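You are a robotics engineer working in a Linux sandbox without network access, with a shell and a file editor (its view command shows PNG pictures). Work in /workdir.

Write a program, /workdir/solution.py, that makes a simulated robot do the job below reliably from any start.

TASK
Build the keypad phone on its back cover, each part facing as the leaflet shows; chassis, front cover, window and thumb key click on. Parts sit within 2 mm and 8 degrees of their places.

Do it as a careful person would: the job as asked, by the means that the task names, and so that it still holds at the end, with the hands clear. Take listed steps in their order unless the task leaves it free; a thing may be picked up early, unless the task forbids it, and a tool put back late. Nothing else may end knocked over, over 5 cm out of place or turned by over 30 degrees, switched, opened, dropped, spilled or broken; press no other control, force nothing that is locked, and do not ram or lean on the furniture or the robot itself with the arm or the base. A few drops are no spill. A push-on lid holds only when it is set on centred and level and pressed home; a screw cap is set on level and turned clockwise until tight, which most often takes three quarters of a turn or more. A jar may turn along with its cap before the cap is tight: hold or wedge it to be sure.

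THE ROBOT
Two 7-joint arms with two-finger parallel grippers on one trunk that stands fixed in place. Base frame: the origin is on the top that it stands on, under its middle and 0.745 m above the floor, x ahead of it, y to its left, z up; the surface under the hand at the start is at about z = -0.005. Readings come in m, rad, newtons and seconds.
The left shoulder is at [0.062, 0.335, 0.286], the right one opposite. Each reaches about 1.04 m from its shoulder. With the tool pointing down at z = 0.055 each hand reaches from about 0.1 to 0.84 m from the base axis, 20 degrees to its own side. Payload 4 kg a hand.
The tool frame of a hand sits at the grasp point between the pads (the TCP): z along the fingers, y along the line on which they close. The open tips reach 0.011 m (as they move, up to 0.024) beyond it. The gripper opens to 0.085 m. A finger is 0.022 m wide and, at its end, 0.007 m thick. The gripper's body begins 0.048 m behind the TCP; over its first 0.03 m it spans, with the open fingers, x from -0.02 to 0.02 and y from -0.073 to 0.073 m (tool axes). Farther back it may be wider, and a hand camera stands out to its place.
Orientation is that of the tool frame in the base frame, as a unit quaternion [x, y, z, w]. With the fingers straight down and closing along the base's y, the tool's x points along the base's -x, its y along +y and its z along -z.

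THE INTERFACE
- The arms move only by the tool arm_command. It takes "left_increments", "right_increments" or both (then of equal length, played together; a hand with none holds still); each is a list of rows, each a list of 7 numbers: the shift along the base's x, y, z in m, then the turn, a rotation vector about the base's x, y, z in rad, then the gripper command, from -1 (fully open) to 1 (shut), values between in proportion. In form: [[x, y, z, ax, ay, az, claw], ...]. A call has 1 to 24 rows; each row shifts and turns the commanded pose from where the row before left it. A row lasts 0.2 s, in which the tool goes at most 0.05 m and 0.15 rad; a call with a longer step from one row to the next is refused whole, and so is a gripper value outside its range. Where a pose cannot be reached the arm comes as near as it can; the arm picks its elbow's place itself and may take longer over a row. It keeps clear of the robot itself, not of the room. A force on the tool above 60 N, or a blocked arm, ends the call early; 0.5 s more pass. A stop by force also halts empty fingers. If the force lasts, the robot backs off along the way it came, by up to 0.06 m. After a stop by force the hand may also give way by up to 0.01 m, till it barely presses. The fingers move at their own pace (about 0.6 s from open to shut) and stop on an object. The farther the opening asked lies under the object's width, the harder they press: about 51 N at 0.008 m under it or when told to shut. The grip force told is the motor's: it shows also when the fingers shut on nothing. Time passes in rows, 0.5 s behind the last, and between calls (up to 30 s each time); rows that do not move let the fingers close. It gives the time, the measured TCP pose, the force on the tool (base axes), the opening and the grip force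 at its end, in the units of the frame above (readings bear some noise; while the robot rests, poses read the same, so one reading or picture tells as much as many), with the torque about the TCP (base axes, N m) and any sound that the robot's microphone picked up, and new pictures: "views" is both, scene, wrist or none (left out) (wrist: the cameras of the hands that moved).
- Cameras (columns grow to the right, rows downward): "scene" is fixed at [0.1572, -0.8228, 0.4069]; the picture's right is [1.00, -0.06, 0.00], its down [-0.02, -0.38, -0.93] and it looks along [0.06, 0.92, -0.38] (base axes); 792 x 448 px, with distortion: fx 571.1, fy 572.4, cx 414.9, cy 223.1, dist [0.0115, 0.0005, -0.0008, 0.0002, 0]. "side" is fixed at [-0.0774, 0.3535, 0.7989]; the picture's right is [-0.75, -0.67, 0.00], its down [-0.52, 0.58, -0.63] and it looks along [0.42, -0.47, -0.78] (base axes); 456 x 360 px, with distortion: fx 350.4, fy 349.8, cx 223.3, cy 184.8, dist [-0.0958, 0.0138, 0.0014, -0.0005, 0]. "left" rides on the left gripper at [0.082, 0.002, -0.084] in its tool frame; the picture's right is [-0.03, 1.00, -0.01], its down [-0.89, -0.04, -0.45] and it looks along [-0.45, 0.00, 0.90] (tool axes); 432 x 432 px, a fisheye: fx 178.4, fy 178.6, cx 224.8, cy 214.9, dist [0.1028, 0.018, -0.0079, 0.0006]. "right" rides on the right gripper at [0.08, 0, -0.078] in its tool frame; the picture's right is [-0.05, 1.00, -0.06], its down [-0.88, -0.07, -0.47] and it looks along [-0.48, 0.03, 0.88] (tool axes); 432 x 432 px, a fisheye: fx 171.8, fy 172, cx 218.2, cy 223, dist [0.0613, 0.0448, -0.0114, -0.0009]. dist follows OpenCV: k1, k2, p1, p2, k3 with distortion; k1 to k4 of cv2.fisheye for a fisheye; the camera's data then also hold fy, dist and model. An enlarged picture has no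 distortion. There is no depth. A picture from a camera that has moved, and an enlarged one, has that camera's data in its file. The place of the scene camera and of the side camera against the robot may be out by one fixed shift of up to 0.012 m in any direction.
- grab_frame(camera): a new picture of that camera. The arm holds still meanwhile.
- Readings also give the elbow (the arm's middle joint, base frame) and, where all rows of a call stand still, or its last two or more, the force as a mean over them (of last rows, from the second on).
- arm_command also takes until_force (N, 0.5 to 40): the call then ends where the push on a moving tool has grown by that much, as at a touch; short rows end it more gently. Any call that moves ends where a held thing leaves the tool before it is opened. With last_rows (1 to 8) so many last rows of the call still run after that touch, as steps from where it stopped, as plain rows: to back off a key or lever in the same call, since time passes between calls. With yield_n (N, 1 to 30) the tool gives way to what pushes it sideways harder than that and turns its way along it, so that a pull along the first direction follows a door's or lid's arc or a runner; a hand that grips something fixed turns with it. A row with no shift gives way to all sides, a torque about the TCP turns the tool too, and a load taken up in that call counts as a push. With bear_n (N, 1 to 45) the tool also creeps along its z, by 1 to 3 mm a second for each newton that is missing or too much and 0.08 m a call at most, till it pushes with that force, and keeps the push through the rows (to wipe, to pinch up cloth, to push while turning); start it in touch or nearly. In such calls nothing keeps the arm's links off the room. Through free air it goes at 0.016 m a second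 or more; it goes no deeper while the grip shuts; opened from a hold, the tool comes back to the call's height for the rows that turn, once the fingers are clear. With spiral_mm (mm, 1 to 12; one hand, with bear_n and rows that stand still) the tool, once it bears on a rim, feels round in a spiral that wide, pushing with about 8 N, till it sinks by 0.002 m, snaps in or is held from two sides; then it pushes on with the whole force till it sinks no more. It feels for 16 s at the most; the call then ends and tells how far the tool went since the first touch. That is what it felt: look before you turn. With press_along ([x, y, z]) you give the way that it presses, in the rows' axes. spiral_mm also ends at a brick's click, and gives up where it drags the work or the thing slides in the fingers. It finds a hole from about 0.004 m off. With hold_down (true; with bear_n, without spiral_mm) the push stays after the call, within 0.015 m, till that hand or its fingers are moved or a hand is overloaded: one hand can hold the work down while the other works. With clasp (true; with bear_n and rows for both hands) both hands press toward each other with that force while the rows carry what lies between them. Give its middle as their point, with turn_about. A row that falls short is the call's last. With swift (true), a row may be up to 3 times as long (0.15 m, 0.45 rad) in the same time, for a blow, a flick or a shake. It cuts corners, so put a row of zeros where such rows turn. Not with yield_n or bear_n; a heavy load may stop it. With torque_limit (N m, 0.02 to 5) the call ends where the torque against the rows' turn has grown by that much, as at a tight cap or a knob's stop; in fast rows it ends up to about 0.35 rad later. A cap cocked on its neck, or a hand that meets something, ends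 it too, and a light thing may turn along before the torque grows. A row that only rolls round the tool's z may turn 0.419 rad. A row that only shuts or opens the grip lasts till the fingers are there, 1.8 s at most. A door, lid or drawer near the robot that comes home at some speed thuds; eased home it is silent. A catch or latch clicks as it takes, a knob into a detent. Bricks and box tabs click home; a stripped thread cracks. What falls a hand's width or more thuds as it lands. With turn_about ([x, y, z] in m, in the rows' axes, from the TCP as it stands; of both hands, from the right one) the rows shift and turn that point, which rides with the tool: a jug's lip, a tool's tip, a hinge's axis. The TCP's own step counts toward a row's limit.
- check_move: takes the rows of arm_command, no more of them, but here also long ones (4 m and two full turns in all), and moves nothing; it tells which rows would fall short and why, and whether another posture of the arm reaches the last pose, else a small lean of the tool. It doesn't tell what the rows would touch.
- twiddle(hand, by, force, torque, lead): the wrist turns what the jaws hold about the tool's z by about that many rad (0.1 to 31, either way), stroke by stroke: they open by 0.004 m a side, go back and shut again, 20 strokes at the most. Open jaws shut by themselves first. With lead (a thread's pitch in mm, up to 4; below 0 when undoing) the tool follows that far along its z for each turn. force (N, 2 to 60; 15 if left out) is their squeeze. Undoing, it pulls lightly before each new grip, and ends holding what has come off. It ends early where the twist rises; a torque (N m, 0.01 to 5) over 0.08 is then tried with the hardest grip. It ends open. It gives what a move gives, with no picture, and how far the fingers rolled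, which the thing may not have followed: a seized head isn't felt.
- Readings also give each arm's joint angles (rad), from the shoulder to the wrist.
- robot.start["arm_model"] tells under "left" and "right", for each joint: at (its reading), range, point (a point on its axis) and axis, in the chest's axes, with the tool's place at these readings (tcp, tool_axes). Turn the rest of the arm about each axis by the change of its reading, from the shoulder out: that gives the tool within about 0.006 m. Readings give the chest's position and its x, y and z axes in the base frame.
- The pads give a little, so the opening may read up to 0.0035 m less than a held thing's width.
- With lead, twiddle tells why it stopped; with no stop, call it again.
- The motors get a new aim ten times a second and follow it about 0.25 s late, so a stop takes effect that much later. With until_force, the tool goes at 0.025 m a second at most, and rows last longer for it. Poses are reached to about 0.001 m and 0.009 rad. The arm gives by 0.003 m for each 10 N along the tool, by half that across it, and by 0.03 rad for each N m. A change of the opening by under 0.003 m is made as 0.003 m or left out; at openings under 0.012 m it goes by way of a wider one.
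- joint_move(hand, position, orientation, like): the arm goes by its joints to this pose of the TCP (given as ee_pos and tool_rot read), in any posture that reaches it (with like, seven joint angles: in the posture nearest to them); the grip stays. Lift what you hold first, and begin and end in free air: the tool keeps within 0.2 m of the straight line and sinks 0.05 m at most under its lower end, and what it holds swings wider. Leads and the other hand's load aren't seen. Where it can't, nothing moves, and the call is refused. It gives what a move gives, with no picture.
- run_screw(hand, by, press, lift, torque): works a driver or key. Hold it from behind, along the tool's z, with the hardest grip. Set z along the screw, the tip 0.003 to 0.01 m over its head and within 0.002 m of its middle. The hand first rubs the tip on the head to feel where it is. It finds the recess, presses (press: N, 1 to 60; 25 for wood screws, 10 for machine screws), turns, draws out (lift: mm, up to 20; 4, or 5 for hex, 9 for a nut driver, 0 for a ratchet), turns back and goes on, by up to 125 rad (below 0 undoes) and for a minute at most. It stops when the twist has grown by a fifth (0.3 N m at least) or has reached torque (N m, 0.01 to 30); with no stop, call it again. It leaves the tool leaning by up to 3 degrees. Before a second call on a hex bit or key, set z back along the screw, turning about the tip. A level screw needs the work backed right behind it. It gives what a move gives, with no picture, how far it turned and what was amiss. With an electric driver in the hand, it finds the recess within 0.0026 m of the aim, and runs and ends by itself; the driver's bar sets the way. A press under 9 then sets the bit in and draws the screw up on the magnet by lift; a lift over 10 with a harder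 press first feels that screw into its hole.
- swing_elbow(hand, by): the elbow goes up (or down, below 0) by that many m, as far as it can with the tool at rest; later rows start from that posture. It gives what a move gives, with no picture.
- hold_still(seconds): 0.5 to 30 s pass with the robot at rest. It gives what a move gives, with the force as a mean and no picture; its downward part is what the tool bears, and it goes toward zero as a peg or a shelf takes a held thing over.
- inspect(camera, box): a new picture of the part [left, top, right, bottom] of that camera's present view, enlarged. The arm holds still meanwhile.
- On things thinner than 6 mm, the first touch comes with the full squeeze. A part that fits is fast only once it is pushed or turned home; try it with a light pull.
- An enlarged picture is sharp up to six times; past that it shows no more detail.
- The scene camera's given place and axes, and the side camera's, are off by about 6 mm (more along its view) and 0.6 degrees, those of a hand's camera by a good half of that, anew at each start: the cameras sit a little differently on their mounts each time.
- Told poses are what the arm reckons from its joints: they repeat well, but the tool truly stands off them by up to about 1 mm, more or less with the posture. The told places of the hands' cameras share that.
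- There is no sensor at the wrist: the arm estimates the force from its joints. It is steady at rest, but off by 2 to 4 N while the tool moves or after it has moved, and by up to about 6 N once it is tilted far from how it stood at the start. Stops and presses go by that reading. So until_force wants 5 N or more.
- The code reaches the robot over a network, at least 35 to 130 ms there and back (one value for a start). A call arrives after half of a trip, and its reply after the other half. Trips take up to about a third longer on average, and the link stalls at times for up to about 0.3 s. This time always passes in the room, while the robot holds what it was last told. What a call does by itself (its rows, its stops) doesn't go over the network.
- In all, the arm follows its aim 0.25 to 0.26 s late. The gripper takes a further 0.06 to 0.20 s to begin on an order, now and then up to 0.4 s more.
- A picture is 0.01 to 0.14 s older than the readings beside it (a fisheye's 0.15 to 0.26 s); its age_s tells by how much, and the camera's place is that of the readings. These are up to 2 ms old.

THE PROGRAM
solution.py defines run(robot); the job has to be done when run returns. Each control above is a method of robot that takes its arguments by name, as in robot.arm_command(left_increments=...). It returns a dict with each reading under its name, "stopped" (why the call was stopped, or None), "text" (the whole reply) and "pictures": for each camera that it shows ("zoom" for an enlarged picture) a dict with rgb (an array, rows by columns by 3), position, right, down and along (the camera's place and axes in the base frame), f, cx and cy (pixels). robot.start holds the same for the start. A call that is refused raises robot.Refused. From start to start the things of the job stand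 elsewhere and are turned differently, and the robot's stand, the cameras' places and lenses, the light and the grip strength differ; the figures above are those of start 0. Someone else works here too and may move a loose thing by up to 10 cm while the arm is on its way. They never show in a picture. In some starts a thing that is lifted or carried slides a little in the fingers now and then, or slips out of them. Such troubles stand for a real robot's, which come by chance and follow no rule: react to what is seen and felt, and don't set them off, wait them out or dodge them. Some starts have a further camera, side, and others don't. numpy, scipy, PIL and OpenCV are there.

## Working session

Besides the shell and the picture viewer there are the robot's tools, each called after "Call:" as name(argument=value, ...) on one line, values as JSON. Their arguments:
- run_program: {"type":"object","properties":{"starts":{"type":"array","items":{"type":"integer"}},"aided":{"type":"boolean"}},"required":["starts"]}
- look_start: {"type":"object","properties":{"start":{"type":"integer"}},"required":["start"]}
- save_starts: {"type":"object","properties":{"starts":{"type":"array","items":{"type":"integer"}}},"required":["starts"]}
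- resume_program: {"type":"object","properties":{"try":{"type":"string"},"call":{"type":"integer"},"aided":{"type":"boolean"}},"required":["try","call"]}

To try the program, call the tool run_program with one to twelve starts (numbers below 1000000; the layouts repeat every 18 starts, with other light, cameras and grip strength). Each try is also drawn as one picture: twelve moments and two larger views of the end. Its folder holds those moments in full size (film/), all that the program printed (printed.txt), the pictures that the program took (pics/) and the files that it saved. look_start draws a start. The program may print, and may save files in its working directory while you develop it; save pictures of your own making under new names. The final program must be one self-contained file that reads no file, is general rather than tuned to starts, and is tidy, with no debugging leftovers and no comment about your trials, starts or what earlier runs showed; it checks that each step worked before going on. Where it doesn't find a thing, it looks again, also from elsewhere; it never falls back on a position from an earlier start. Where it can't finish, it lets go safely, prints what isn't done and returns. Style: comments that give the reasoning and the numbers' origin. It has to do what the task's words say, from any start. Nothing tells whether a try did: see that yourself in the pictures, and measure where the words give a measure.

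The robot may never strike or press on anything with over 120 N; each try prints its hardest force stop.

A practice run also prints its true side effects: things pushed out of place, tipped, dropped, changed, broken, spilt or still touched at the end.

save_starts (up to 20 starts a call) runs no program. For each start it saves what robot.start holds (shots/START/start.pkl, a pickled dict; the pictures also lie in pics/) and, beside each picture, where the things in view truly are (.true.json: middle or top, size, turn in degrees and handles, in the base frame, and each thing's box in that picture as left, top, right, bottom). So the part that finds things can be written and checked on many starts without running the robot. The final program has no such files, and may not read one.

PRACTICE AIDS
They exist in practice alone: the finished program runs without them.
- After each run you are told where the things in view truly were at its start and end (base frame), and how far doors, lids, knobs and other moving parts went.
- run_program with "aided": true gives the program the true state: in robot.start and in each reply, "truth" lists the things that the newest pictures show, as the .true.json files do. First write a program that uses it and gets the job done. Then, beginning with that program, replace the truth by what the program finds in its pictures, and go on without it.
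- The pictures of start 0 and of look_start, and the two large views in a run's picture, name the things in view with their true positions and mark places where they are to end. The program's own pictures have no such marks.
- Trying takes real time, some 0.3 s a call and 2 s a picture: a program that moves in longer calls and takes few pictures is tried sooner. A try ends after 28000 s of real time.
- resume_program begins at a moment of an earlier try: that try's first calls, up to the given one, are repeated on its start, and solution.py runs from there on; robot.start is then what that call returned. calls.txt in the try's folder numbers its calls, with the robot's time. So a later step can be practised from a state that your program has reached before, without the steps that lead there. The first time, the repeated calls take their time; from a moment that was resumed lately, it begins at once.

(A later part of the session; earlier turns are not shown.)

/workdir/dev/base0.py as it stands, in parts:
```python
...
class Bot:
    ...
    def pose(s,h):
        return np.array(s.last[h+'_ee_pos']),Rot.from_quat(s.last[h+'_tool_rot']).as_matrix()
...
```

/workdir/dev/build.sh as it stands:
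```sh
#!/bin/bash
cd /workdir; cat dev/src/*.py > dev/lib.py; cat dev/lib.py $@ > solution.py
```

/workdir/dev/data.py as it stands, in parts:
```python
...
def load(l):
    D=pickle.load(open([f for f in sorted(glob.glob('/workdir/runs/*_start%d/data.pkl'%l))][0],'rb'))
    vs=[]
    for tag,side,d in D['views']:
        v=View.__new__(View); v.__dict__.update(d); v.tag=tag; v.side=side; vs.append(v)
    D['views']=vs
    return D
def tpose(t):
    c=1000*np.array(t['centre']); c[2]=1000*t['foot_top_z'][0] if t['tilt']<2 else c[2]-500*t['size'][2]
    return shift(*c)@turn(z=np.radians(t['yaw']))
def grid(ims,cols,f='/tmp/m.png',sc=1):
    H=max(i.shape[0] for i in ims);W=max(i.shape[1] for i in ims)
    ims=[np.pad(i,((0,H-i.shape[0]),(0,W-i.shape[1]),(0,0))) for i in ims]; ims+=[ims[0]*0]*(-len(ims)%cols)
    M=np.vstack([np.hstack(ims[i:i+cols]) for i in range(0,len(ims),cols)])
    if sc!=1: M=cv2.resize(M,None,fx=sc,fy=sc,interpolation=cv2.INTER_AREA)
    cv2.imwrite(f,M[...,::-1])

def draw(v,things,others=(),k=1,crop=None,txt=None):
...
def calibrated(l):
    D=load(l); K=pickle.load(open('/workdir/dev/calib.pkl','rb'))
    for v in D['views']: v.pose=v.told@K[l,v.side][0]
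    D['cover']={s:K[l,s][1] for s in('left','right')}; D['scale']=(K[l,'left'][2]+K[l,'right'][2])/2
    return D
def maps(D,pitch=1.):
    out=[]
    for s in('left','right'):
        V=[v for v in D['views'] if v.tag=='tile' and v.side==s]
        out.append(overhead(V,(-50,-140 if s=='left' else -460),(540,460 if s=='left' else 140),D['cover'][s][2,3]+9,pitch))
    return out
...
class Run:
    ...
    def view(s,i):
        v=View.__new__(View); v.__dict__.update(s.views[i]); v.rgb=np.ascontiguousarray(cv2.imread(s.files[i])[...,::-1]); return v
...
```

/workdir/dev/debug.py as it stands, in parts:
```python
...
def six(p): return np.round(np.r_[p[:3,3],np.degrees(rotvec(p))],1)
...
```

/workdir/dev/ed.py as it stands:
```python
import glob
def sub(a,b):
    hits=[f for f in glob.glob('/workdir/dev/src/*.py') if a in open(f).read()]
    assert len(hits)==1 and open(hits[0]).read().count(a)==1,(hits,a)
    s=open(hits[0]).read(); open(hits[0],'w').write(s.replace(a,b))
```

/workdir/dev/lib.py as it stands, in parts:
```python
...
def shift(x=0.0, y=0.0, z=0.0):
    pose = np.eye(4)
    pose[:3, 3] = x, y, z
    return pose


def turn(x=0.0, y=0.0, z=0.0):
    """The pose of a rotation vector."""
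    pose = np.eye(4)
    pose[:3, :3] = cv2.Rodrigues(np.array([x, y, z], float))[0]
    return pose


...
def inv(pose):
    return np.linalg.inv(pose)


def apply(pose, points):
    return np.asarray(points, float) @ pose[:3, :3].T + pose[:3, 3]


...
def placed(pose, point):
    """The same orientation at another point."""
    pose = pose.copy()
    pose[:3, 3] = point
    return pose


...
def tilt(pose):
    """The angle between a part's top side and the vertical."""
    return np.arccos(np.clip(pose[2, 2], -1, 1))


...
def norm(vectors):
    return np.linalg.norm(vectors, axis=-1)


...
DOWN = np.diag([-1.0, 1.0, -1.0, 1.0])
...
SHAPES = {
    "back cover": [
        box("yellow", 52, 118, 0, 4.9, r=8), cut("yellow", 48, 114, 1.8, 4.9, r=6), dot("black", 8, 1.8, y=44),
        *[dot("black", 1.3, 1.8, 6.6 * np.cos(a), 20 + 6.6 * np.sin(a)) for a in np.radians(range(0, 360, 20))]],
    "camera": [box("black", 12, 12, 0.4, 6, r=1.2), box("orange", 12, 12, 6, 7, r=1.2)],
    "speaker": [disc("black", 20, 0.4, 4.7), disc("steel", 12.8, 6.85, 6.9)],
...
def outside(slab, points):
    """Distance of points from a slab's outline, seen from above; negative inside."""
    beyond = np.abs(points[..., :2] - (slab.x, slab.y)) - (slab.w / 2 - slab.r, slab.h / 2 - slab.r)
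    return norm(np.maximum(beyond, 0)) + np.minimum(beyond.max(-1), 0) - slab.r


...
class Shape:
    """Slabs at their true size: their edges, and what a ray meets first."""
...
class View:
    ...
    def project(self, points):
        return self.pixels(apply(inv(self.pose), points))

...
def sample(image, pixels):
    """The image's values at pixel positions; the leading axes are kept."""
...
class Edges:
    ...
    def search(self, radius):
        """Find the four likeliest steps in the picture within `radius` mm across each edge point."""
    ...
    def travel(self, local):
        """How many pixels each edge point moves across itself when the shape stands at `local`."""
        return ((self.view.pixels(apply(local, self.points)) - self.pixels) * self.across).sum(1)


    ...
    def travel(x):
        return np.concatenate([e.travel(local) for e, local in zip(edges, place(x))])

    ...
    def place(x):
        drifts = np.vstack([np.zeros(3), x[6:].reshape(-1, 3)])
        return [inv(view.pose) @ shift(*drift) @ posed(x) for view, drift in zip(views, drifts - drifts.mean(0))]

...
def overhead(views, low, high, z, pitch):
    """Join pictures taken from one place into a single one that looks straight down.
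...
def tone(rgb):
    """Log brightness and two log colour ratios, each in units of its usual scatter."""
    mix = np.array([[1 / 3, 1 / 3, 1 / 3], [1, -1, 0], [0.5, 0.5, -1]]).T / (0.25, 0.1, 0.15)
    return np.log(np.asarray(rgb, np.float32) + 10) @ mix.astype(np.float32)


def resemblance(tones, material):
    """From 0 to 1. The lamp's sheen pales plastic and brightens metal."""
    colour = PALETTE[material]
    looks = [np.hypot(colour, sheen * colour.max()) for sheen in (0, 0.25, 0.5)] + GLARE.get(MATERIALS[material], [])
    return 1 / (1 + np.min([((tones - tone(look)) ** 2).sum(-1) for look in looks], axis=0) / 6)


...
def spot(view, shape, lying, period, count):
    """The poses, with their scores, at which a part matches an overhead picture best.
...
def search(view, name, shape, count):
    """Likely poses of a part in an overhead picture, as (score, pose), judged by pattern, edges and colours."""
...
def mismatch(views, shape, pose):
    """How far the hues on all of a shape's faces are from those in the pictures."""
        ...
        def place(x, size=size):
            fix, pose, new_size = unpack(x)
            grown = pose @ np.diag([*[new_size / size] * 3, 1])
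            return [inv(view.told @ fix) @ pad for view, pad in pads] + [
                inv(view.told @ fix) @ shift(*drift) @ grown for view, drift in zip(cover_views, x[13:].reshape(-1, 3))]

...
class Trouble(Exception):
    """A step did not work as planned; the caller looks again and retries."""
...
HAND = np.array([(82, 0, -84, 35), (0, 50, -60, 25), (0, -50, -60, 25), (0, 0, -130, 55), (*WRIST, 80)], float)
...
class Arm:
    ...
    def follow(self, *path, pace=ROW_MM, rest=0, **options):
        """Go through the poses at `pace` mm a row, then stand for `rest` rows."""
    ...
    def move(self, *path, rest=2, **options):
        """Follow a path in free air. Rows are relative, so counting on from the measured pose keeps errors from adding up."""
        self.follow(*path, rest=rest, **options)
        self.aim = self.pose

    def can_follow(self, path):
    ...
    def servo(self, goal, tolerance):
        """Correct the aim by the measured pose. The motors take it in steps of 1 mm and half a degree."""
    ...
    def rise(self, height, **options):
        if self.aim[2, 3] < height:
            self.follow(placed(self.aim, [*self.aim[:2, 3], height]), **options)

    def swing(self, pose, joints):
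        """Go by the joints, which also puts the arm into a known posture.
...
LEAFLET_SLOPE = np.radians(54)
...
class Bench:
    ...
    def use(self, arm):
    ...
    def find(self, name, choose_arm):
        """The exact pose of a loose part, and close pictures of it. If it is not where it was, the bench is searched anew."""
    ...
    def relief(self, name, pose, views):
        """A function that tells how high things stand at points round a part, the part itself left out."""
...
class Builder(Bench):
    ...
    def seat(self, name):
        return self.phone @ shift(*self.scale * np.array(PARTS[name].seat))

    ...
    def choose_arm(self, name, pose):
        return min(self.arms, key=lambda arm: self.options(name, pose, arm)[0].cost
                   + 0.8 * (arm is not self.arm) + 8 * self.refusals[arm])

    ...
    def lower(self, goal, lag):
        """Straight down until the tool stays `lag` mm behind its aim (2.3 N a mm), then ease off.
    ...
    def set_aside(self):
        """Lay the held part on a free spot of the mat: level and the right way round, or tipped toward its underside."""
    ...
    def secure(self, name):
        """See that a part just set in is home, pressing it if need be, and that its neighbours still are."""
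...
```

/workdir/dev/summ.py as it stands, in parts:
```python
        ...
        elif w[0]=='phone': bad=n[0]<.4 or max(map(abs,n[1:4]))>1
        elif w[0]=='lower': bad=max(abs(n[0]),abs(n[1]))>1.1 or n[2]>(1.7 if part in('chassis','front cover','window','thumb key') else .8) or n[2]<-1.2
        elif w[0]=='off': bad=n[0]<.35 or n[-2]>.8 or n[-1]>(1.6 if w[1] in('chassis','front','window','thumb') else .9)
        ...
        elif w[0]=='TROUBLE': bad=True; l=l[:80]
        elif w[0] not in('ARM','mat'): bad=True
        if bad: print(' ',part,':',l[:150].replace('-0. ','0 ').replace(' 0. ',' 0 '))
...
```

View /tmp/m.png

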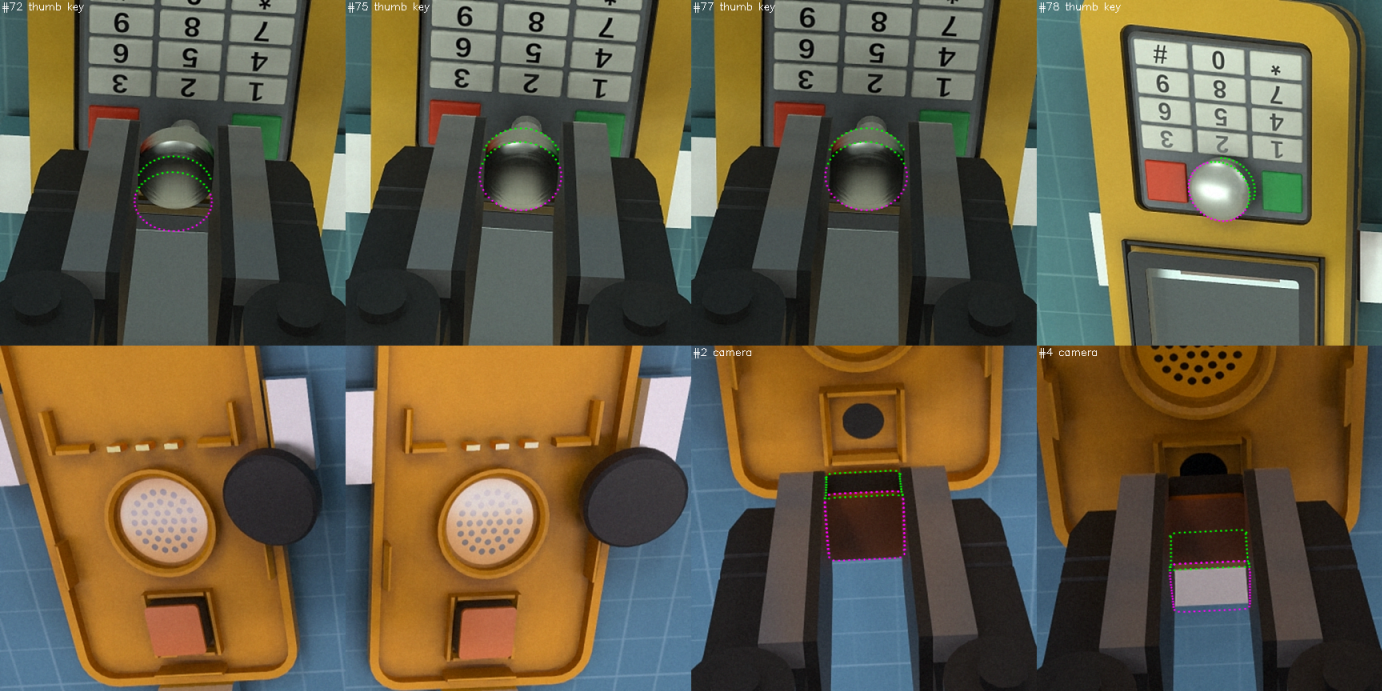

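```bash
cd /workdir
head -8 runs/018_start18/log.txt | sed -E 's/ +/ /g; s/-?0\. /0 /g' | cut -c1-200; grep -c . runs/018_start18/calls.txt; head -90 runs/018_start18/calls.txt | awk '{print $4}' | uniq -c | tr '\n' ' ' | sed -E 's/ +/ /g'
```

```text
ARM right
cover right [ 5.4 -2.6 1.9 -0.3 -0.2 0 ] [ 254.6 -67.8 0.3 0 0 -100.4] 0.8553 [0.58 0.52 0.66 0.72 0.12 0.13 0.12 0.13] 0.05288910707010145 0.02947992521233453
cover right [ 5.4 -2.6 1.8 -0.3 -0.2 0 ] [ 272.1 -66.9 -1.2 0 0 -100.8] 1.0282 [0.58 0.51 0.65 0.72 0.11 0.1 0.07 0.12] 0.0676777760396016 0.0345274173789577
TROUBLE back cover the back cover is not to be seen
ARM left
cover left [ 3.2 5.3 3.3 -0.3 0 -0.1] [260.4 -53.9 3.5 0 0 59.2] 0.8721 [0.64 0.63 0.6 0.69 0.09 0.1 0.09 0.08] 0.06520639898194588 0.037293639190389215
cover left [ 3.4 5.6 3.3 -0.1 -0.2 -0.1] [258.6 -82.6 1.7 0 0 112.3] 0.8674 [0.62 0.63 0.64 0.65 0.1 0.11 0.1 0.09] 0.07333790618238163 0.042010328663999716
TROUBLE back cover the back cover is not to be seen
770
 1 check_move 1 arm_command 1 joint_move 1 check_move 1 arm_command 4 joint_move 1 arm_command 2 inspect 1 arm_command 2 inspect 1 check_move 1 arm_command 9 inspect 1 check_move 1 arm_command 9 inspect 1 check_move 1 arm_command 1 inspect 1 check_move 1 arm_command 1 inspect 1 check_move 2 arm_command 1 inspect 1 check_move 2 arm_command 1 inspect 1 check_move 1 arm_command 1 inspect 1 check_move 1 arm_command 1 inspect 1 check_move 2 arm_command 1 inspect 1 check_move 2 arm_command 1 inspect 1 check_move 1 arm_command 2 joint_move 1 arm_command 2 inspect 1 arm_command 2 inspect 1 check_move 1 arm_command 9 inspect 1 check_move 1 arm_command 2 inspect 
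```

```bash
cd /workdir && cat > dev/_a.py <<'E'
from data import *
R=Run('018_start18'); ims=[]; sh=Shape(SHAPES['back cover'])
for sign,I in((1,range(4,13)),(-1,range(13,22))):
    V=[R.view(i) for i in I]
    m=overhead(V,(-60,145*sign-345),(570,145*sign+345),9,1.)
    print([(round(float(s),2),six(p)[[0,1,5]]) for s,p in spot(m,sh,np.eye(4),360,3)])
    F=search(m,'back cover',sh,3); print([(round(s,2),six(p)) for s,p in F])
    ims.append(draw(m,[(sh,p) for s,p in F]))
grid(ims,2,sc=.9); print(R.scale)
E
dev/py dev/_a.py | sed -E 's/ +/ /g; s/array|np.float64//g'
```

```text
[(0.24, ([256., -56., 75.])), (0.2, ([ 284., -62., -105.])), (0.18, ([224. , -52. , 82.5]))]
[(np.float32(0.09), ([256. , -56.2, 6.1, 0.2, 0. , 77.4])), (np.float32(0.12), ([ 284.1, -62.5, 6.1, -0.2, 0.1, -102.8])), (np.float32(0.14), ([223.4, -52.2, 10.1, -0.2, 0.2, 80.1]))]
[(0.25, ([254., -70., 90.])), (0.22, ([ 282., -68., -105.])), (0.18, ([ 284. , -96. , -172.5]))]
[(np.float32(0.14), ([255.8, -69.4, 10.1, 0.8, -0.5, 86.5])), (np.float32(0.11), ([ 281.3, -68.5, 2.4, -0.1, -0.1, -105.5])), (np.float32(0.05), ([ 281.8, -97.3, 0.6, -0.1, -0.3, -172.7]))]
1.023418297133242
```

View /tmp/m.png

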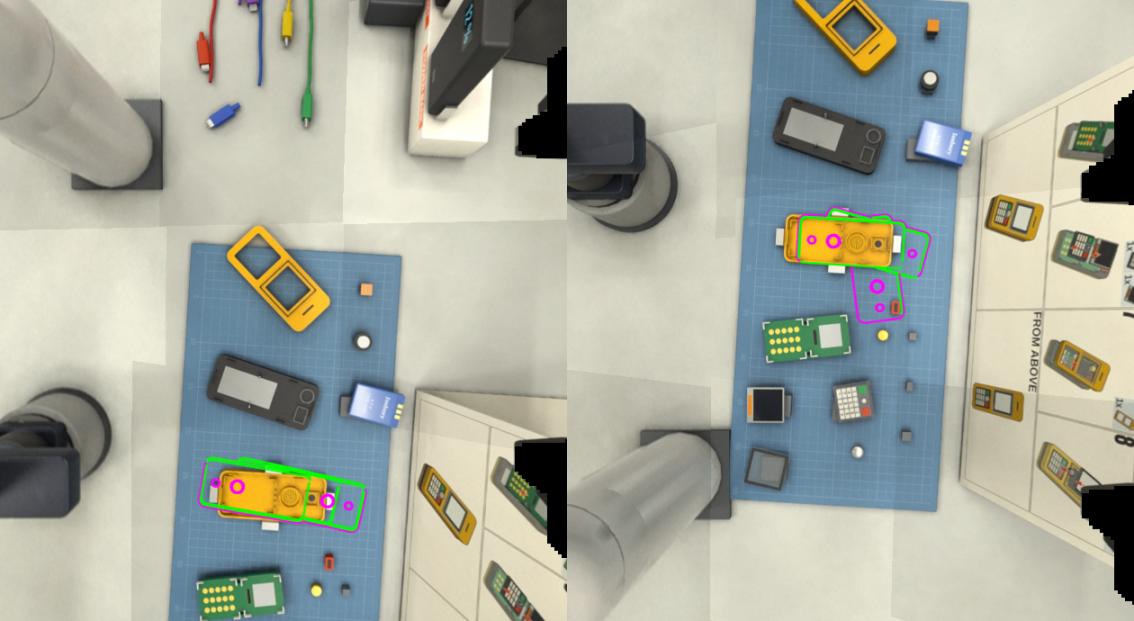

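```bash
cd /workdir && cat dev/spot_test.py; cat dev/pin_test.py; cat > dev/_a.py <<'E'
from data import *
for r in ['017_start4','017_start9','017_start12']+['018_start%d'%s for s in(18,19,20,21,23,24,25,26)]:
    R=Run(r); o=[]
    for sign,I in((1,range(4,13)),(-1,range(13,22))):
        m=overhead([R.view(i) for i in I],(-60,145*sign-345),(570,145*sign+345),9,1.)
        P=apply(R.phones['right'],[(x,y,2) for x in range(-15,16,5) for y in range(-45,0,5)])
        c=np.median(sample(m.rgb,m.project(P)),0); o+=[c,'%.2f'%resemblance(tone(c),0)]
    print(r,*o)
E
dev/py dev/_a.py
```

```text
import sys; sys.path.insert(0,'/workdir/dev')
from data import *
import time
R={}; ALL={}
def two(m,sh,s,p):
    q,e=fit([m],sh,p,[2,2,5,.03,.03,.08],radius=3); k=likeness(m,sh,q); return (s*e*k)**.5,q,(s,e,k)
for l in range(18):
    D=calibrated(l); t0=time.time(); M=maps(D)
    for n in SHAPES:
        sh=Shape(SHAPES[n],1 if n=='back cover' else D['scale']); c=sorted([two(m,sh,*c) for m in M for c in spot(m,sh,PARTS[n].period,4 if sh.radius>12 else 14)],key=lambda c:-c[0]); p=tpose(D['truth'][n])
        ALL[l,n]=c
        tr=[k for k in c if norm((k[1]-p)[:2,3])<9]
        def free(q): return all(outside(Shape(SHAPES[m][:1],D['scale']).body,apply(inv(tpose(D['truth'][m])),q[:3,3]))>(12 if m=='back cover' else 3) for m in SHAPES)
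        fa=[k for k in c if norm((k[1]-p)[:2,3])>=9]; fr=[k for k in fa if free(k[1])]
        R.setdefault(n,[]).append([tr[0][0] if tr else 0,fa[0][0],fr[0][0] if fr else 0,abs(wrap(np.degrees(heading(tr[0][1])-heading(p)),PARTS[n].period or 1e-3)) if tr else 0])
print(time.time()-t0)
for n,r in R.items():
    r=np.array(r); print('%-12s'%n,'true',' '.join('%2d'%(100*x) for x in r[:,0]),'| false max %d free max %d'%(100*r[:,1].max(),100*r[:,2].max()),'lose',np.flatnonzero(r[:,0]<r[:,2]+.03),'yaw',[(i,int(y)) for i,y in enumerate(r[:,3]) if y>8])
pickle.dump(ALL,open('/tmp/all.pkl','wb'))from data import *
import time
from multiprocessing import Pool
def one(l):
    D=calibrated(l); R={}; ims=[]
    for n in sys.argv[1:] or list(PARTS)[1:]:
        V=[v for v in D['views'] if v.tag==n][-2:]; t=D['truth'][n]; sh=Shape(SHAPES[n],D['scale'])
        if len(V)<2: R[n]=(0,0); continue
        c=1000*np.array(t['centre']); t0=time.time()
        s,p=pin_down(V,n,sh,np.r_[c[:2]+(2,-2),D['cover']['left'][2,3]+6],sh.radius+20); R[n]=s,(p[2,3]-D['cover'][V[0].side][2,3])/D['scale']
        e=apply(p,sh.middle)-c; dy=wrap(np.degrees(heading(p))-t['yaw'],PARTS[n].period or 1e-3); dt=np.degrees(tilt(p))-t['tilt']
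        if np.abs(e[:2]).max()>2 or abs(dy)>2 or abs(dt)>1.5:
            print(l,n,'%.2f'%s,np.round(e,1),'dyaw %.1f tilt %d %+.1f  %.1fs'%(dy,t['tilt'],dt,time.time()-t0)); ims.append(draw(V[0],[(sh,p)],k=2,crop=300,txt='%d %s'%(l,n)))
    return R,ims
cv2.setNumThreads(1)
with Pool(2) as P: out=P.map(one,range(18))
for n in out[0][0]: print('%-12s'%n,'min %.2f'%min(o[0][n][0] or 1 for o in out),' '.join('%4.1f'%(o[0][n][1]) for o in out))
ims=[i for o in out for i in o[1]][:24]; ims and grid(ims,6)
017_start4 [197. 146.  33.] 0.97 [218. 163.  36.] 0.89
017_start9 [231. 209.  57.] 0.47 [240. 220.  75.] 0.52
017_start12 [209. 153.  20.] 0.41 [215. 159.  28.] 0.69
018_start18 [253. 187.  26.] 0.39 [254. 192.  27.] 0.40
018_start19 [209. 160.  46.] 0.73 [198. 152.  40.] 0.85
018_start20 [245. 186.  87.] 0.70 [251. 184.  81.] 0.77
018_start21 [208. 141.  35.] 0.89 [216. 146.  36.] 0.87
018_start23 [198. 136.  56.] 0.90 [200. 138.  56.] 0.90
018_start24 [196. 155.  40.] 0.82 [204. 162.  38.] 0.85
018_start25 [205. 183.  69.] 0.64 [218. 197.  76.] 0.58
018_start26 [251. 193.  33.] 0.56 [235. 181.  31.] 0.60
```

```bash
cd /workdir && cat dev/layouts.py | head -12; cat > dev/spot_test.py <<'E'
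from data import *
import json
from multiprocessing import Pool
def one(l):
    if isinstance(l,int):
        D=calibrated(l); M=maps(D); sc=D['scale']; T=D['truth']
    else:
        R=Run(l); sc=R.scale; T=load(int(l.split('start')[1])%18)['truth']
        M=[overhead([R.view(i) for i in I],(-60,145*s-345),(570,145*s+345),R.axes[2,3]+9,1.) for s,I in((1,range(4,13)),(-1,range(13,22)))]
    out={}
    for n in SHAPES:
        sh=Shape(SHAPES[n],1 if n=='back cover' else sc); c=sorted([c for m in M for c in search(m,n,sh,14 if sh.round else 4)],key=lambda c:-c[0]); p=1000*np.array(T[n]['centre'])
        mid=lambda k: apply(k[1],sh.middle)
        tr=[k for k in c if norm((mid(k)-p)[:2])<9]
        def free(q): return all(outside(Shape(SHAPES[m][:1],sc).body,apply(inv(tpose(T[m])),q))>(12 if m=='back cover' else 3) for m in SHAPES)
        fr=[k for k in c if norm((mid(k)-p)[:2])>=9 and free(mid(k))][:1]
        out[n]=(tr[0][0] if tr else 0,fr[0][0] if fr else 0)
    return out
L=list(range(18))+['018_start%d'%s for s in(18,19,20,21,23,24,25,26)]
cv2.setNumThreads(1)
with Pool(2) as P: O=P.map(one,L)
for n in SHAPES:
    r=np.array([o[n] for o in O]); k=np.argsort(r[:,0])[:4]
    print('%-12s'%n,'median %d'%(100*np.median(r[:,0])),'low',' '.join('%d:%d'%(i,100*r[i,0]) for i in k),'| free max %d'%(100*r[:,1].max()),'lose',np.flatnonzero(r[:,0]<r[:,1]+.02))
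E
time dev/py dev/spot_test.py; cat > dev/_e.py <<'E'
from ed import sub
sub("""    return np.log(np.asarray(rgb, np.float32) + 10) @ mix.astype(np.float32)""",
"""    rgb = np.asarray(rgb, np.float32)
    # The offset keeps the weakest channel of a strong colour, which varies most, from ruling the ratios.
    return np.log(rgb + 10 + 0.12 * np.ptp(rgb, axis=-1, keepdims=True)) @ mix.astype(np.float32)""")
sub("""GLARE = {"blue": [(140, 150, 215)], "gold": [(250, 230, 95), (255, 250, 160), (255, 250, 205)],
         "steel": [(205, 205, 205), (255, 255, 255)]}""","""GLARE = {"yellow": [(230, 170, 35), (225, 205, 65)], "gold": [(250, 230, 95), (255, 250, 160), (255, 250, 205)],
         "blue": [(140, 150, 215)], "steel": [(205, 205, 205), (255, 255, 255)]}""")
E
dev/py dev/_e.py; dev/build.sh dev/debug.py; dev/py dev/spot_test.py
```

```text
import json,pickle,glob,os,numpy as np,cv2
S=sorted(int(x) for x in os.listdir('shots'))
names=['back cover','phone battery','loudspeaker','camera module','chassis','buzzer motor','earpiece','main board','screen module','keypad','front cover','screen window','thumb key']
def truth(s):
    T={}
    for f in glob.glob(f'shots/{s}/pics/*.true.json'):
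        for t in json.load(open(f))['things']: T[t['name']]=t
    return T
if __name__=='__main__':
  tiles=[]
  for l in range(18):
    Ts=[truth(s) for s in S if s%18==l]
back cover   median 31 low 25:12 8:19 23:21 24:21 | free max 9 lose []
camera       median 62 low 24:36 9:52 22:53 16:53 | free max 30 lose []
speaker      median 50 low 14:36 20:37 25:41 16:41 | free max 28 lose []
battery      median 39 low 25:0 21:29 24:30 16:32 | free max 18 lose [25]
chassis      median 58 low 8:47 16:51 10:51 15:52 | free max 22 lose []
buzzer       median 46 low 24:34 2:37 20:39 6:40 | free max 21 lose []
earpiece     median 37 low 18:26 13:28 25:29 12:29 | free max 26 lose []
board        median 48 low 9:40 2:42 4:43 11:43 | free max 22 lose []
screen       median 46 low 3:32 5:33 12:35 21:37 | free max 19 lose []
keypad       median 32 low 9:25 19:25 20:26 18:27 | free max 10 lose []
front cover  median 31 low 12:22 18:22 25:22 9:23 | free max 20 lose []
window       median 46 low 14:33 2:33 9:36 24:36 | free max 22 lose []
thumb key    median 47 low 12:34 14:41 18:41 20:41 | free max 52 lose [ 1  2  4 12 19]
Still running in the background as job /tmp/bash_jobs.1000/b5b4837f8ce5 (pid 5326).
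real	5m41.358s
user	10m32.894s
sys	0m5.748s
```

```bash
cd /workdir && grep -E "spot battery|look battery" runs/018_start26/log.txt | sed -E 's/ +/ /g' | cut -c1-120; grep -h -B0 -A12 "^== window" runs/01[78]*/log.txt | grep -E "lower|off window" | sed -E 's/ +/ /g' | cut -c1-90 | head -12
```

```text
 spot battery 0.18 [ 287. -197.] 0.16 [238. -41.] 0.14 [233. -21.]
 look battery [ 286.96 -196.59 -0.23] 0.09 [ 292. -193.5 -3.1 -0. 0. 3.6] #14
 spot battery 0.32 [449. 88.] 0.17 [ 290. -196.] 0.15 [240. -19.]
 look battery [448.74 87.78 -0.23] 0.62 [447. 85.5 3.3 0.1 0. -87.9] #15
 lower [-0.06 0.02 0.99] behind 3.6 [-0.4 -1.2 9.3] gap 40.5
 off window 0.41 [ 0. -0.1 1.5 -0.5 -0.3 0. ] [0.14 1.76]
 lower [ 0.67 -0.74 1.36] behind 4.8 [-2.5 2.7 11.5] gap 41.6
 off window 0.58 [ 0.3 0.4 1. -0.4 0.2 -0.1] [0.57 1.26]
 lower [ 0.39 -0.22 0.7 ] behind 3.6 [0.1 0.4 8.7] gap 40.3
 off window 0.52 [ 0.5 -0. 1.6 -0.4 0.2 -0.2] [0.59 1.79]
 lower [ 0.47 -0.76 1.07] behind 3.9 [-3.4 1.4 9.5] gap 40.8
 lower [-0.38 -0.21 1. ] behind 3.9 [-2.2 0.9 10.9] gap 40.7
 lower [-0.21 -0.83 1.44] behind 4.8 [-3. 1.7 11.9] gap 39.7
 lower [ 0.12 -0.63 0.75] behind 4.1 [-1. 1.2 8.8] gap 42.3
 off window 0.48 [-0.6 0.9 0.3 -0.7 0.7 0.3] [1.24 0.76]
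```

```bash
cd /workdir && tail -13 /tmp/bash_jobs.1000/b5b4837f8ce5/stdout | cut -c1-100; cat > dev/_e.py <<'E'
from ed import sub
# ---- depths
sub('''# seat: where the part's underside belongs, in the back cover's axes; period: the turn in degrees after
# which it looks the same (0 if round); tips: how far over its underside the fingertips must stay to clear
# the lips round its seat; press: the spot on its top that takes a fingertip; clicks: whether it snaps on.''',
'''# seat: where the part's underside belongs, in the back cover's axes; period: the turn in degrees after
# which it looks the same (0 if round); tips: how far over its underside the fingertips go; press: the spot
# on its top that takes a fingertip; clicks: whether it snaps on.
# The pads ride up over a side of which they cover less than about 3.2 mm. So flat parts are gripped deep, even
# though the fingers then land on the lips round the seat and the part falls the last 1 to 2 mm into its lead-in.''')
sub('90, 3.3, (0, 0, 7)','90, 1.2, (0, 0, 7)'); sub('0, 1.8, (0, 0, 6.9)','0, 0.5, (0, 0, 6.9)'); sub('360, 3.5, (0, 0, 7.5)','360, 2.5, (0, 0, 7.5)')
sub('360, 3, (0, 0, 7), True','360, 2.5, (0, 0, 7), True'); sub('180, 2.8, (0, 0, 6)','180, 0.9, (0, 0, 6)'); sub('0, 2.5, (0, 0, 6)','0, 0.8, (0, 0, 6)')
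sub('360, 0.8, (0, 0, 3)','360, -0.6, (0, 0, 3)'); sub('360, 1.2, (0, -5, 7)','360, 0, (0, -5, 7)'); sub('360, 1.2, (0, 0, 4.1)','360, 0, (0, 0, 4.1)')
sub('180, 0.4, (0, 0, 2.4)','180, -1.3, (0, 0, 2.4)'); sub('0, 1, (0, 0, 4.6)','0, 0.3, (0, 0, 4.6)')
sub("tips = part.tips * scale if direct else min(1, part.tips)","tips = part.tips * scale if direct else min(0.8, part.tips)")
sub("- tips - 1.8\n","- tips - 2\n")
sub("# on the way down; spare: how much higher the fingers could still grip;","# on the way down; spare: how much higher the fingers might just still grip;")
sub('''                clash = np.maximum(relief(points) - points[:, 2] - 0.2, 0)
                lift = clash.max() if clash.max() <= grasp.spare else 0
                tool = shift(z=lift) @ tool
                cost += 0.7 * lift + 2 * min(clash.max() - lift, 4) + 10 * np.mean(clash > lift + 0.5)
''','''                clash = np.maximum(relief(points) - points[:, 2], 0)
                cost += 1.5 * min(clash.max(), 5) + 10 * np.mean(clash > grasp.spare)
''')
sub("found.append(grasp._replace(cost=cost, tool=tool, hold=inv(tool) @ grasp.tool @ grasp.hold))","found.append(grasp._replace(cost=cost))")
sub('''            arm.follow(grasp.tool, pace=4, until_force=14)
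            arm.move(arm.aim, rest=1)
            if arm.pose[2, 3] - grasp.tool[2, 3] > 1.8:
                raise Trouble("the fingers stand on something")
            arm.servo(grasp.tool, 0.55)
''','''            self.reach_down(grasp, away)
''')
sub('''    def pick(self, name, pose, views):''','''    def reach_down(self, grasp, away):
        """Bring the open fingers down beside a part. If the ground stops them early they bear on it, so as not to ride up."""
        arm = self.arm
        arm.follow(inv(away) @ arm.aim, pace=4, until_force=14)
        arm.move(arm.aim, rest=1)
        for _ in range(3):
            high = arm.pose[2, 3] - grasp.tool[2, 3]
            if high > grasp.spare + 0.6:
                raise Trouble("the fingers stand on something")
            if high > 0.4:
                arm.move(shift(z=-1) @ arm.aim)

    def pick(self, name, pose, views):''')
sub("arm.servo(away @ grasp.tool, 0.9)","arm.servo(away @ grasp.tool, 0.6)")
sub('''            self.bad_grasps.append(grasp.tool)
            self.misses.append(pose[:3, 3])
''','''            self.bad_grasps.append(grasp.tool)
            if share < 0.5:      # it may have been something else
                self.misses.append(pose[:3, 3])
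''')
# ---- slides
sub("    if slid_score > 1.2 * score and moved > 1:\n","""    # Edges of the phone behind it can pass for the part's, so a slide has to win clearly and keep the hues.
    if slid_score > max(1.3 * score, 0.45) and moved > 1 and mismatch([view], shape, slid) < mismatch([view], shape, still) + 0.2:
""")
sub("    The hand shades it, so only edges count here, not colours.\n","")
sub('''        if score > 0.25:
            self.held = name, grasp._replace(hold=hold)
        # One picture does not tell how deep a small part has slid.
        if score <= 0.25 or slid and shape.small:
            raise Trouble("it has slid in the fingers")
''','''        # One picture does not tell how deep a small part has slid.
        if score < 0.15 or slid and shape.small:
            raise Trouble("it has slid in the fingers")
        self.held = name, grasp._replace(hold=hold)
''')
# ---- seat shortcuts
sub('''        arm.snapped = False
        self.lower(goal, 3.5)      # 8 N take it down the seat's lead-in
''','''        with contextlib.suppress(Trouble):      # a part that snaps on may be drawn out of the fingers
            self.lower(goal, 3.5)      # 8 N take it down the seat's lead-in
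''')
sub('''        self.pick(name, *self.find(name, self.choose_arm))
        if self.held[1].purpose == "seat":
            self.place()
            self.secure(name)
        else:
            self.set_aside()
''','''        pose, views = self.find(name, self.choose_arm)
        # A part that was dropped over its seat may have fallen right in.
        if self.rejected or norm(pose[:3, 3] - self.seat(name)[:3, 3]) > 2.5 or tilt(pose) > 0.3:
            self.pick(name, pose, views)
            if self.held[1].purpose != "seat":
                return self.set_aside()
            self.place()
        self.secure(name)
''')
sub('''        self.bad_grasps = []        # tool poses at which the present part was not got
''','''        self.bad_grasps = []        # tool poses at which the present part was not got
        self.rejected = False       # whether the present part lies by its seat and would not go home
''')
sub('''        arm.follow(shift(*away[:3, 3] / 3) @ arm.aim, pace=4)
''','''        self.rejected = arm.snapped = False
        arm.follow(shift(*away[:3, 3] / 3) @ arm.aim, pace=4)
''')
sub('''                raise Trouble("it is not in its seat")
''','''                self.rejected = True
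                raise Trouble("it is not in its seat")
''')
sub('''        self.misses, self.bad_grasps, self.refusals = [], [], Counter()
''','''        self.misses, self.bad_grasps, self.refusals, arm.snapped = [], [], Counter(), False
''')
sub("TRIES = 10 ","TRIES = 16 ")
# ---- keep off the neighbouring work place
sub('''        """How deep the hand reaches into the table, or into the leaflet that leans back from the mat's far edge."""''',
'''        """How deep the hand reaches into the table, the leaflet or the next work place.

        The leaflet leans back from the mat's far edge; a rack of tall things stands 125 mm left of its far left corner.
        """''')
sub('''        ahead, _, up = apply(inv(self.axes) @ tool, balls[:, :3]).T
        slope = (ahead - self.mat_bounds[1, 0] - 5) * np.sin(LEAFLET_SLOPE) - up * np.cos(LEAFLET_SLOPE)
        return max(0, (np.minimum(slope, 295 - up) + balls[:, 3]).max(), (balls[:, 3] - up)[:len(HAND)].max())
''','''        ahead, left, up = apply(inv(self.axes @ shift(*self.mat_bounds[1])) @ tool, balls[:, :3]).T
        leaflet = np.minimum((ahead - 5) * np.sin(LEAFLET_SLOPE) - up * np.cos(LEAFLET_SLOPE), 295 - up)
        rack = np.minimum(ahead + 15, left - 105)
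        return max(0, (np.maximum(leaflet, rack) + balls[:, 3]).max(), (balls[:, 3] - up)[:len(HAND)].max())
''')
sub('''            covered = any(outside(shape.body, apply(inv(pose), point)) < 1 for shape, pose in taken)
            return 0.3 if covered or apply(inv(self.axes), point)[0] > self.mat_bounds[1, 0] + 5 else 1.0
''','''            covered = any(outside(shape.body, apply(inv(pose), point)) < 1 for shape, pose in taken)
            behind = apply(inv(self.axes), point)[0] - self.mat_bounds[1, 0]
            if self.off_mat(point) > 200 or behind > 100:      # farther than anyone moves a part
                return 0.0
            return 0.3 if covered or behind > 5 else 1.0
''')
sub('''        local = apply(inv(self.axes), ground)[..., :2]
        off_mat = np.maximum(self.mat_bounds[0] - local, local - self.mat_bounds[1]).max(2)
''','''        off_mat = self.off_mat(ground)
''')
sub('''    # ---- moving
''','''    def off_mat(self, points):
        """How far points lie outside the mat's edges; negative on it."""
        local = apply(inv(self.axes), points)[..., :2]
        return np.maximum(self.mat_bounds[0] - local, local - self.mat_bounds[1]).max(-1)

    # ---- moving
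''')
sub("if self.travel(shift(x, sign * y, 330) @ turn(y=0.15) @ DOWN, 330):","if self.travel(shift(x, sign * y, 330) @ turn(y=0.15) @ DOWN):")
sub('''        for height in (380, 340):
            if self.aim[2, 3] < 340 and self.can_follow([placed(self.aim, [*self.aim[:2, 3], height])]):
                self.rise(height)
''','''        for inward in (0, 0.3, 0.6):      # stretched out, the arm cannot rise straight up
            x, y = self.aim[:2, 3] + inward * (READY[:2] - self.aim[:2, 3])
            path = [shift(z=40) @ self.aim, placed(self.aim, (x, y, 380))]
            if self.aim[2, 3] < 340 and self.can_follow(path):
                self.follow(*path)
''')
sub("self.swing(shift(300, 60 * self.sign, 370) @ DOWN,","self.swing(shift(*READY + (0, 60 * self.sign, 0)) @ DOWN,")
sub("WRIST = (0, 0, -312)\n","READY = np.array([300.0, 0.0, 370.0])      # over the middle of what both arms reach\nWRIST = (0, 0, -312)\n")
sub('''            self.use(choose_arm(name, guess))
''','''            self.use(choose_arm(name, guess))
            self.misses += [guess[:3, 3]] * 2      # until it is seen there
''')
sub('''                self.guesses[name].insert(0, (score, pose))
                return pose, views
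            self.misses += [guess[:3, 3]] * 2
''','''                self.guesses[name] = [(score, pose), *(other for other in self.guesses[name] if other[1] is not guess)]
                del self.misses[-2:]
                return pose, views
''')
sub("# True parts score over 0.3. An empty","# True parts score over 0.35. An empty"); sub("if score > 0.25 and not (look","if score > 0.28 and not (look")
E
dev/py dev/_e.py; dev/build.sh dev/debug.py; timeout 570 dev/py dev/pin_test.py | cut -c1-100 | awk '/min/{print $1,$2,$3,$4;next}{print}'
```

```text
back cover   median 33 low 25:20 8:20 23:23 7:25 | free max 10 lose []
camera       median 64 low 24:41 9:54 18:54 22:55 | free max 30 lose []
speaker      median 50 low 14:36 20:36 16:40 25:40 | free max 28 lose []
battery      median 40 low 25:0 21:29 24:31 16:32 | free max 18 lose [25]
chassis      median 58 low 8:47 16:51 10:51 15:51 | free max 22 lose []
buzzer       median 47 low 24:36 2:38 20:40 6:42 | free max 21 lose []
earpiece     median 38 low 18:29 13:31 12:31 25:31 | free max 28 lose []
board        median 48 low 9:40 4:43 2:43 11:43 | free max 23 lose []
screen       median 47 low 3:32 5:33 12:34 21:37 | free max 20 lose []
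keypad       median 32 low 9:25 19:26 20:26 21:27 | free max 10 lose []
front cover  median 34 low 3:27 7:28 24:30 9:31 | free max 20 lose []
window       median 46 low 14:33 2:34 24:36 9:36 | free max 22 lose []
thumb key    median 46 low 12:33 14:40 18:40 20:40 | free max 51 lose [ 1  2  4 12 18 19]
10 chassis 0.85 [ 2.1 -0.3 -3. ] dyaw -0.3 tilt 0 +0.0  1.1s
camera min 0.57 6.7
speaker min 0.61 7.0
battery min 0.55 6.8
chassis min 0.66 -0.3
earpiece min 0.48 0.2
buzzer min 0.52 0.1
board min 0.53 6.9
keypad min 0.60 7.1
screen min 0.64 7.5
front cover min 0.35
window min 0.58 0.0
thumb key min 0.43
```

Call:
run_program(starts=[20])

```text
start 20: the program ran to its end; ended at 806 s after 642 calls; force stops 0; side effects: none; picture: runs/021_start20/film.png
truly, at the start (base frame, m): phone battery middle [0.322, 0.18, 0.003], turned -111.0 degrees; loudspeaker middle [0.379, 0.153, 0.003], turned -97.0 degrees; camera module middle [0.388, 0.23, 0.01], turned -96.0 degrees; buzzer motor middle [0.355, -0.092, 0.009], turned -96.0 degrees; earpiece middle [0.35, -0.145, 0.009], turned -96.0 degrees; main board middle [0.249, -0.093, 0.009], turned -98.0 degrees; screen module middle [0.203, -0.157, 0.008], turned -118.0 degrees; keypad middle [0.289, -0.18, 0.011], turned -93.0 degrees; chassis middle [0.254, 0.319, 0.004], turned 127.0 degrees; front cover middle [0.294, 0.095, 0.005], turned -108.0 degrees; screen window middle [0.211, -0.227, 0.007], turned -101.0 degrees; thumb key middle [0.256, -0.215, 0.002], turned -24.0 degrees; keypad phone leaflet middle [0.521, -0.13, 0.125], turned -95.0 degrees; back cover middle [0.281, 0.013, 0.003], turned -96.0 degrees; green round plug middle [0.338, 0.452, 0.001], turned 174.0 degrees
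truly, at the end (base frame, m): phone battery middle [0.257, 0.016, 0.005], turned -96.0 degrees; loudspeaker middle [0.3, 0.011, 0.005], turned -159.0 degrees; earpiece middle [0.325, -0.001, 0.014], turned -96.0 degrees; main board middle [0.273, 0.013, 0.014], turned -96.0 degrees; screen module middle [0.295, 0.011, 0.016], turned -96.0 degrees; keypad middle [0.25, 0.016, 0.018], turned -95.0 degrees; chassis middle [0.281, 0.013, 0.011], turned -96.0 degrees; front cover middle [0.281, 0.013, 0.018], turned -97.0 degrees; screen window middle [0.295, 0.011, 0.023], turned -97.0 degrees; thumb key middle [0.261, 0.015, 0.023], turned -30.0 degrees
battery: stopped in row 1 (left hand): the held thing left the tool; the commanded pose is now the measured one
chassis: stopped in row 10 (right hand): the held thing left the tool; the commanded pose is now the measured one
chassis: stopped in row 7 (right hand): the held thing left the tool; the commanded pose is now the measured one
window: stopped in row 7 (left hand): the held thing left the tool; the commanded pose is now the measured one
The phone is built.
```

```bash
cd /workdir && sed -i "s/elif w\[0\] not in('ARM','mat')/elif w[0] not in('ARM','mat','servo')/; s/n\[2\]>(1.7 if part in('chassis','front cover','window','thumb key') else .8)/n[2]>{'chassis':1.7,'front cover':1.7,'window':3.4,'thumb key':1.7,'camera':2.4,'speaker':3,'earpiece':2.2,'buzzer':2.2}.get(part,1.1)/" dev/summ.py; python3 dev/summ.py 021; grep lower runs/021_start20/log.txt | sed -E 's/ +/ /g' | cut -c1-70
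```

```text
### 021_start20
  camera : grip 11.5 of 11.6 [ 1. 0.1 0.2 0.2 -0.2 -0.1] [0.1 0.2 0 ] @89
  camera : held 0.58 [0 0 0. 0 0 0.] slid 0.66 3.7 [-0.1 0.2 3.2 0 17.5 0 ]
  speaker : grip 19.2 of 19.4 [-0.9 0.7 0.8 -0.1 0.1 0 ] [-2.8 0.5 1.2] @124
  battery : !! None stopped in row 1 (left hand): the held thing left the tool; the commanded pose is now the measured one
  battery : TROUBLE battery stopped in row 1 (left hand): the held thing left the tool; the 
  chassis : !! None stopped in row 10 (right hand): the held thing left the tool; the commanded pose is now the measured o
  chassis : TROUBLE chassis stopped in row 10 (right hand): the held thing left the tool; th
  chassis : look chassis [264.97 206.69 3.98] 0.73 [272.3 235.8 -0.1 0 0 176.7] #22
  chassis : !! None stopped in row 7 (right hand): the held thing left the tool; the commanded pose is now the measured on
  chassis : TROUBLE chassis stopped in row 7 (right hand): the held thing left the tool; the
  chassis : look chassis [276.78 127.92 3.98] 0.74 [ 276.3 164.5 5.6 -2.3 -7.2 -152.9] #25
  chassis : off chassis 0.78 [ 0.1 -0.1 0.6 0.9 -0.7 -0.2] [0.37 1.76]
  chassis : press [-0.55 0.23 -0.05] [-3. -5.6 51.8] False
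  earpiece : held 0.43 [ 1. 0.1 0.4 0 0 0 ] slid 0.55 0.9 [ 4.6 -0.1 -3.9 0 5.4 0 ]
  earpiece : lower [0.05 0.4 3.08] behind 4.4 [-1. -2.7 10.2] gap 13.6 @333
  earpiece : off earpiece 0.48 [ 0.2 0 0.9 0.4 -0.2 0.3] [0.22 0.99]
  buzzer : there 0.38 [ 0.2 0.2 0 0 0. 0 ] #40
  board : lower [-0.63 0.55 1.15] behind 4.2 [ 0.6 -1.7 8. ] gap 42.4 @405
  keypad : off buzzer 0.44 [ 0.2 -0.7 0.4 2.9 0.6 0 ] [1.06 0.71]
  keypad : off earpiece 0.49 [0 -0.5 1. 0.5 0.1 0 ] [0.5 1. ]
  screen : phone 0.65 [ 0.2 1.1 0.2 -0.1 0 0.1] #60
  screen : off screen 0.54 [ 0.3 -0.1 1. 0.3 0 -0.1] [0.33 1.11]
  screen : off buzzer 0.46 [-0.1 -0.8 0.4 3.1 0.6 0 ] [1.14 0.7 ]
  screen : off earpiece 0.47 [-0.2 -0.7 1. 0.6 -0.2 -0.2] [0.87 1.08]
  front cover : lower [-0.5 -0.11 1.71] behind 4.7 [-2.3 2.2 13.3] gap 50.4 @514
  front cover : off front cover 0.45 [ 0 -0.8 0.8 0 0 0 ] [0.85 0.83]
  window : !! None stopped in row 7 (left hand): the held thing left the tool; the commanded pose is now the measured one
  window : TROUBLE window stopped in row 7 (left hand): the held thing left the tool; the c
  window : look window [ 241.44 -140.51 3.98] 0.67 [ 226.1 -173.1 5.2 12.8 10.9 87.1] #72
  window : off window 0.49 [-0.1 -0.7 2.6 -0.1 0.3 -0.2] [0.76 2.76]
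  window : off window 0.42 [ 0 -0.9 1.2 -0.5 -0.1 -0.3] [1.02 1.42]
  thumb key : held 0.38 [ 0.2 0 0 0 0 0 ] slid 0.23 8.2 [ 8.1 0 0.2 0 18. 0 ]
  snaps 3 == end t=804 @639
 lower [0.29 0.07 1.41] behind 4.5 [-2.5 1.3 11.4] gap 11.5 @101
 lower [ 0.11 -0.76 2.79] behind 5.3 [-3.2 0.6 10.9] gap 19.2 @136
 lower [-0.07 0.08 0.1 ] behind 3.6 [-1.5 0.8 7.2] gap 34.7 @188
 lower [0.45 0.52 0.8 ] behind 3.7 [ 0.3 -1.1 7.9] gap 50.4 @279
 lower [0.05 0.4 3.08] behind 4.4 [-1. -2.7 10.2] gap 13.6 @333
 lower [0.44 0.28 1.19] behind 4.0 [ 0. -0.6 12.6] gap 11.5 @368
 lower [-0.63 0.55 1.15] behind 4.2 [ 0.6 -1.7 8. ] gap 42.4 @405
 lower [-0.11 0.72 -0.15] behind 5.0 [ 0.8 -1.5 12.8] gap 38.7 @440
 lower [ 0.05 -0.89 0.76] behind 3.8 [-1. 1.3 8.8] gap 36.8 @479
 lower [-0.5 -0.11 1.71] behind 4.7 [-2.3 2.2 13.3] gap 50.4 @514
 lower [-0.14 -0.83 2.39] behind 3.8 [-1.6 0. 8.8] gap 38.7 @583
 lower [ 0.1 -0.87 -0.75] behind 4.2 [-1.8 -0.9 9.4] gap 12.0 @629
```

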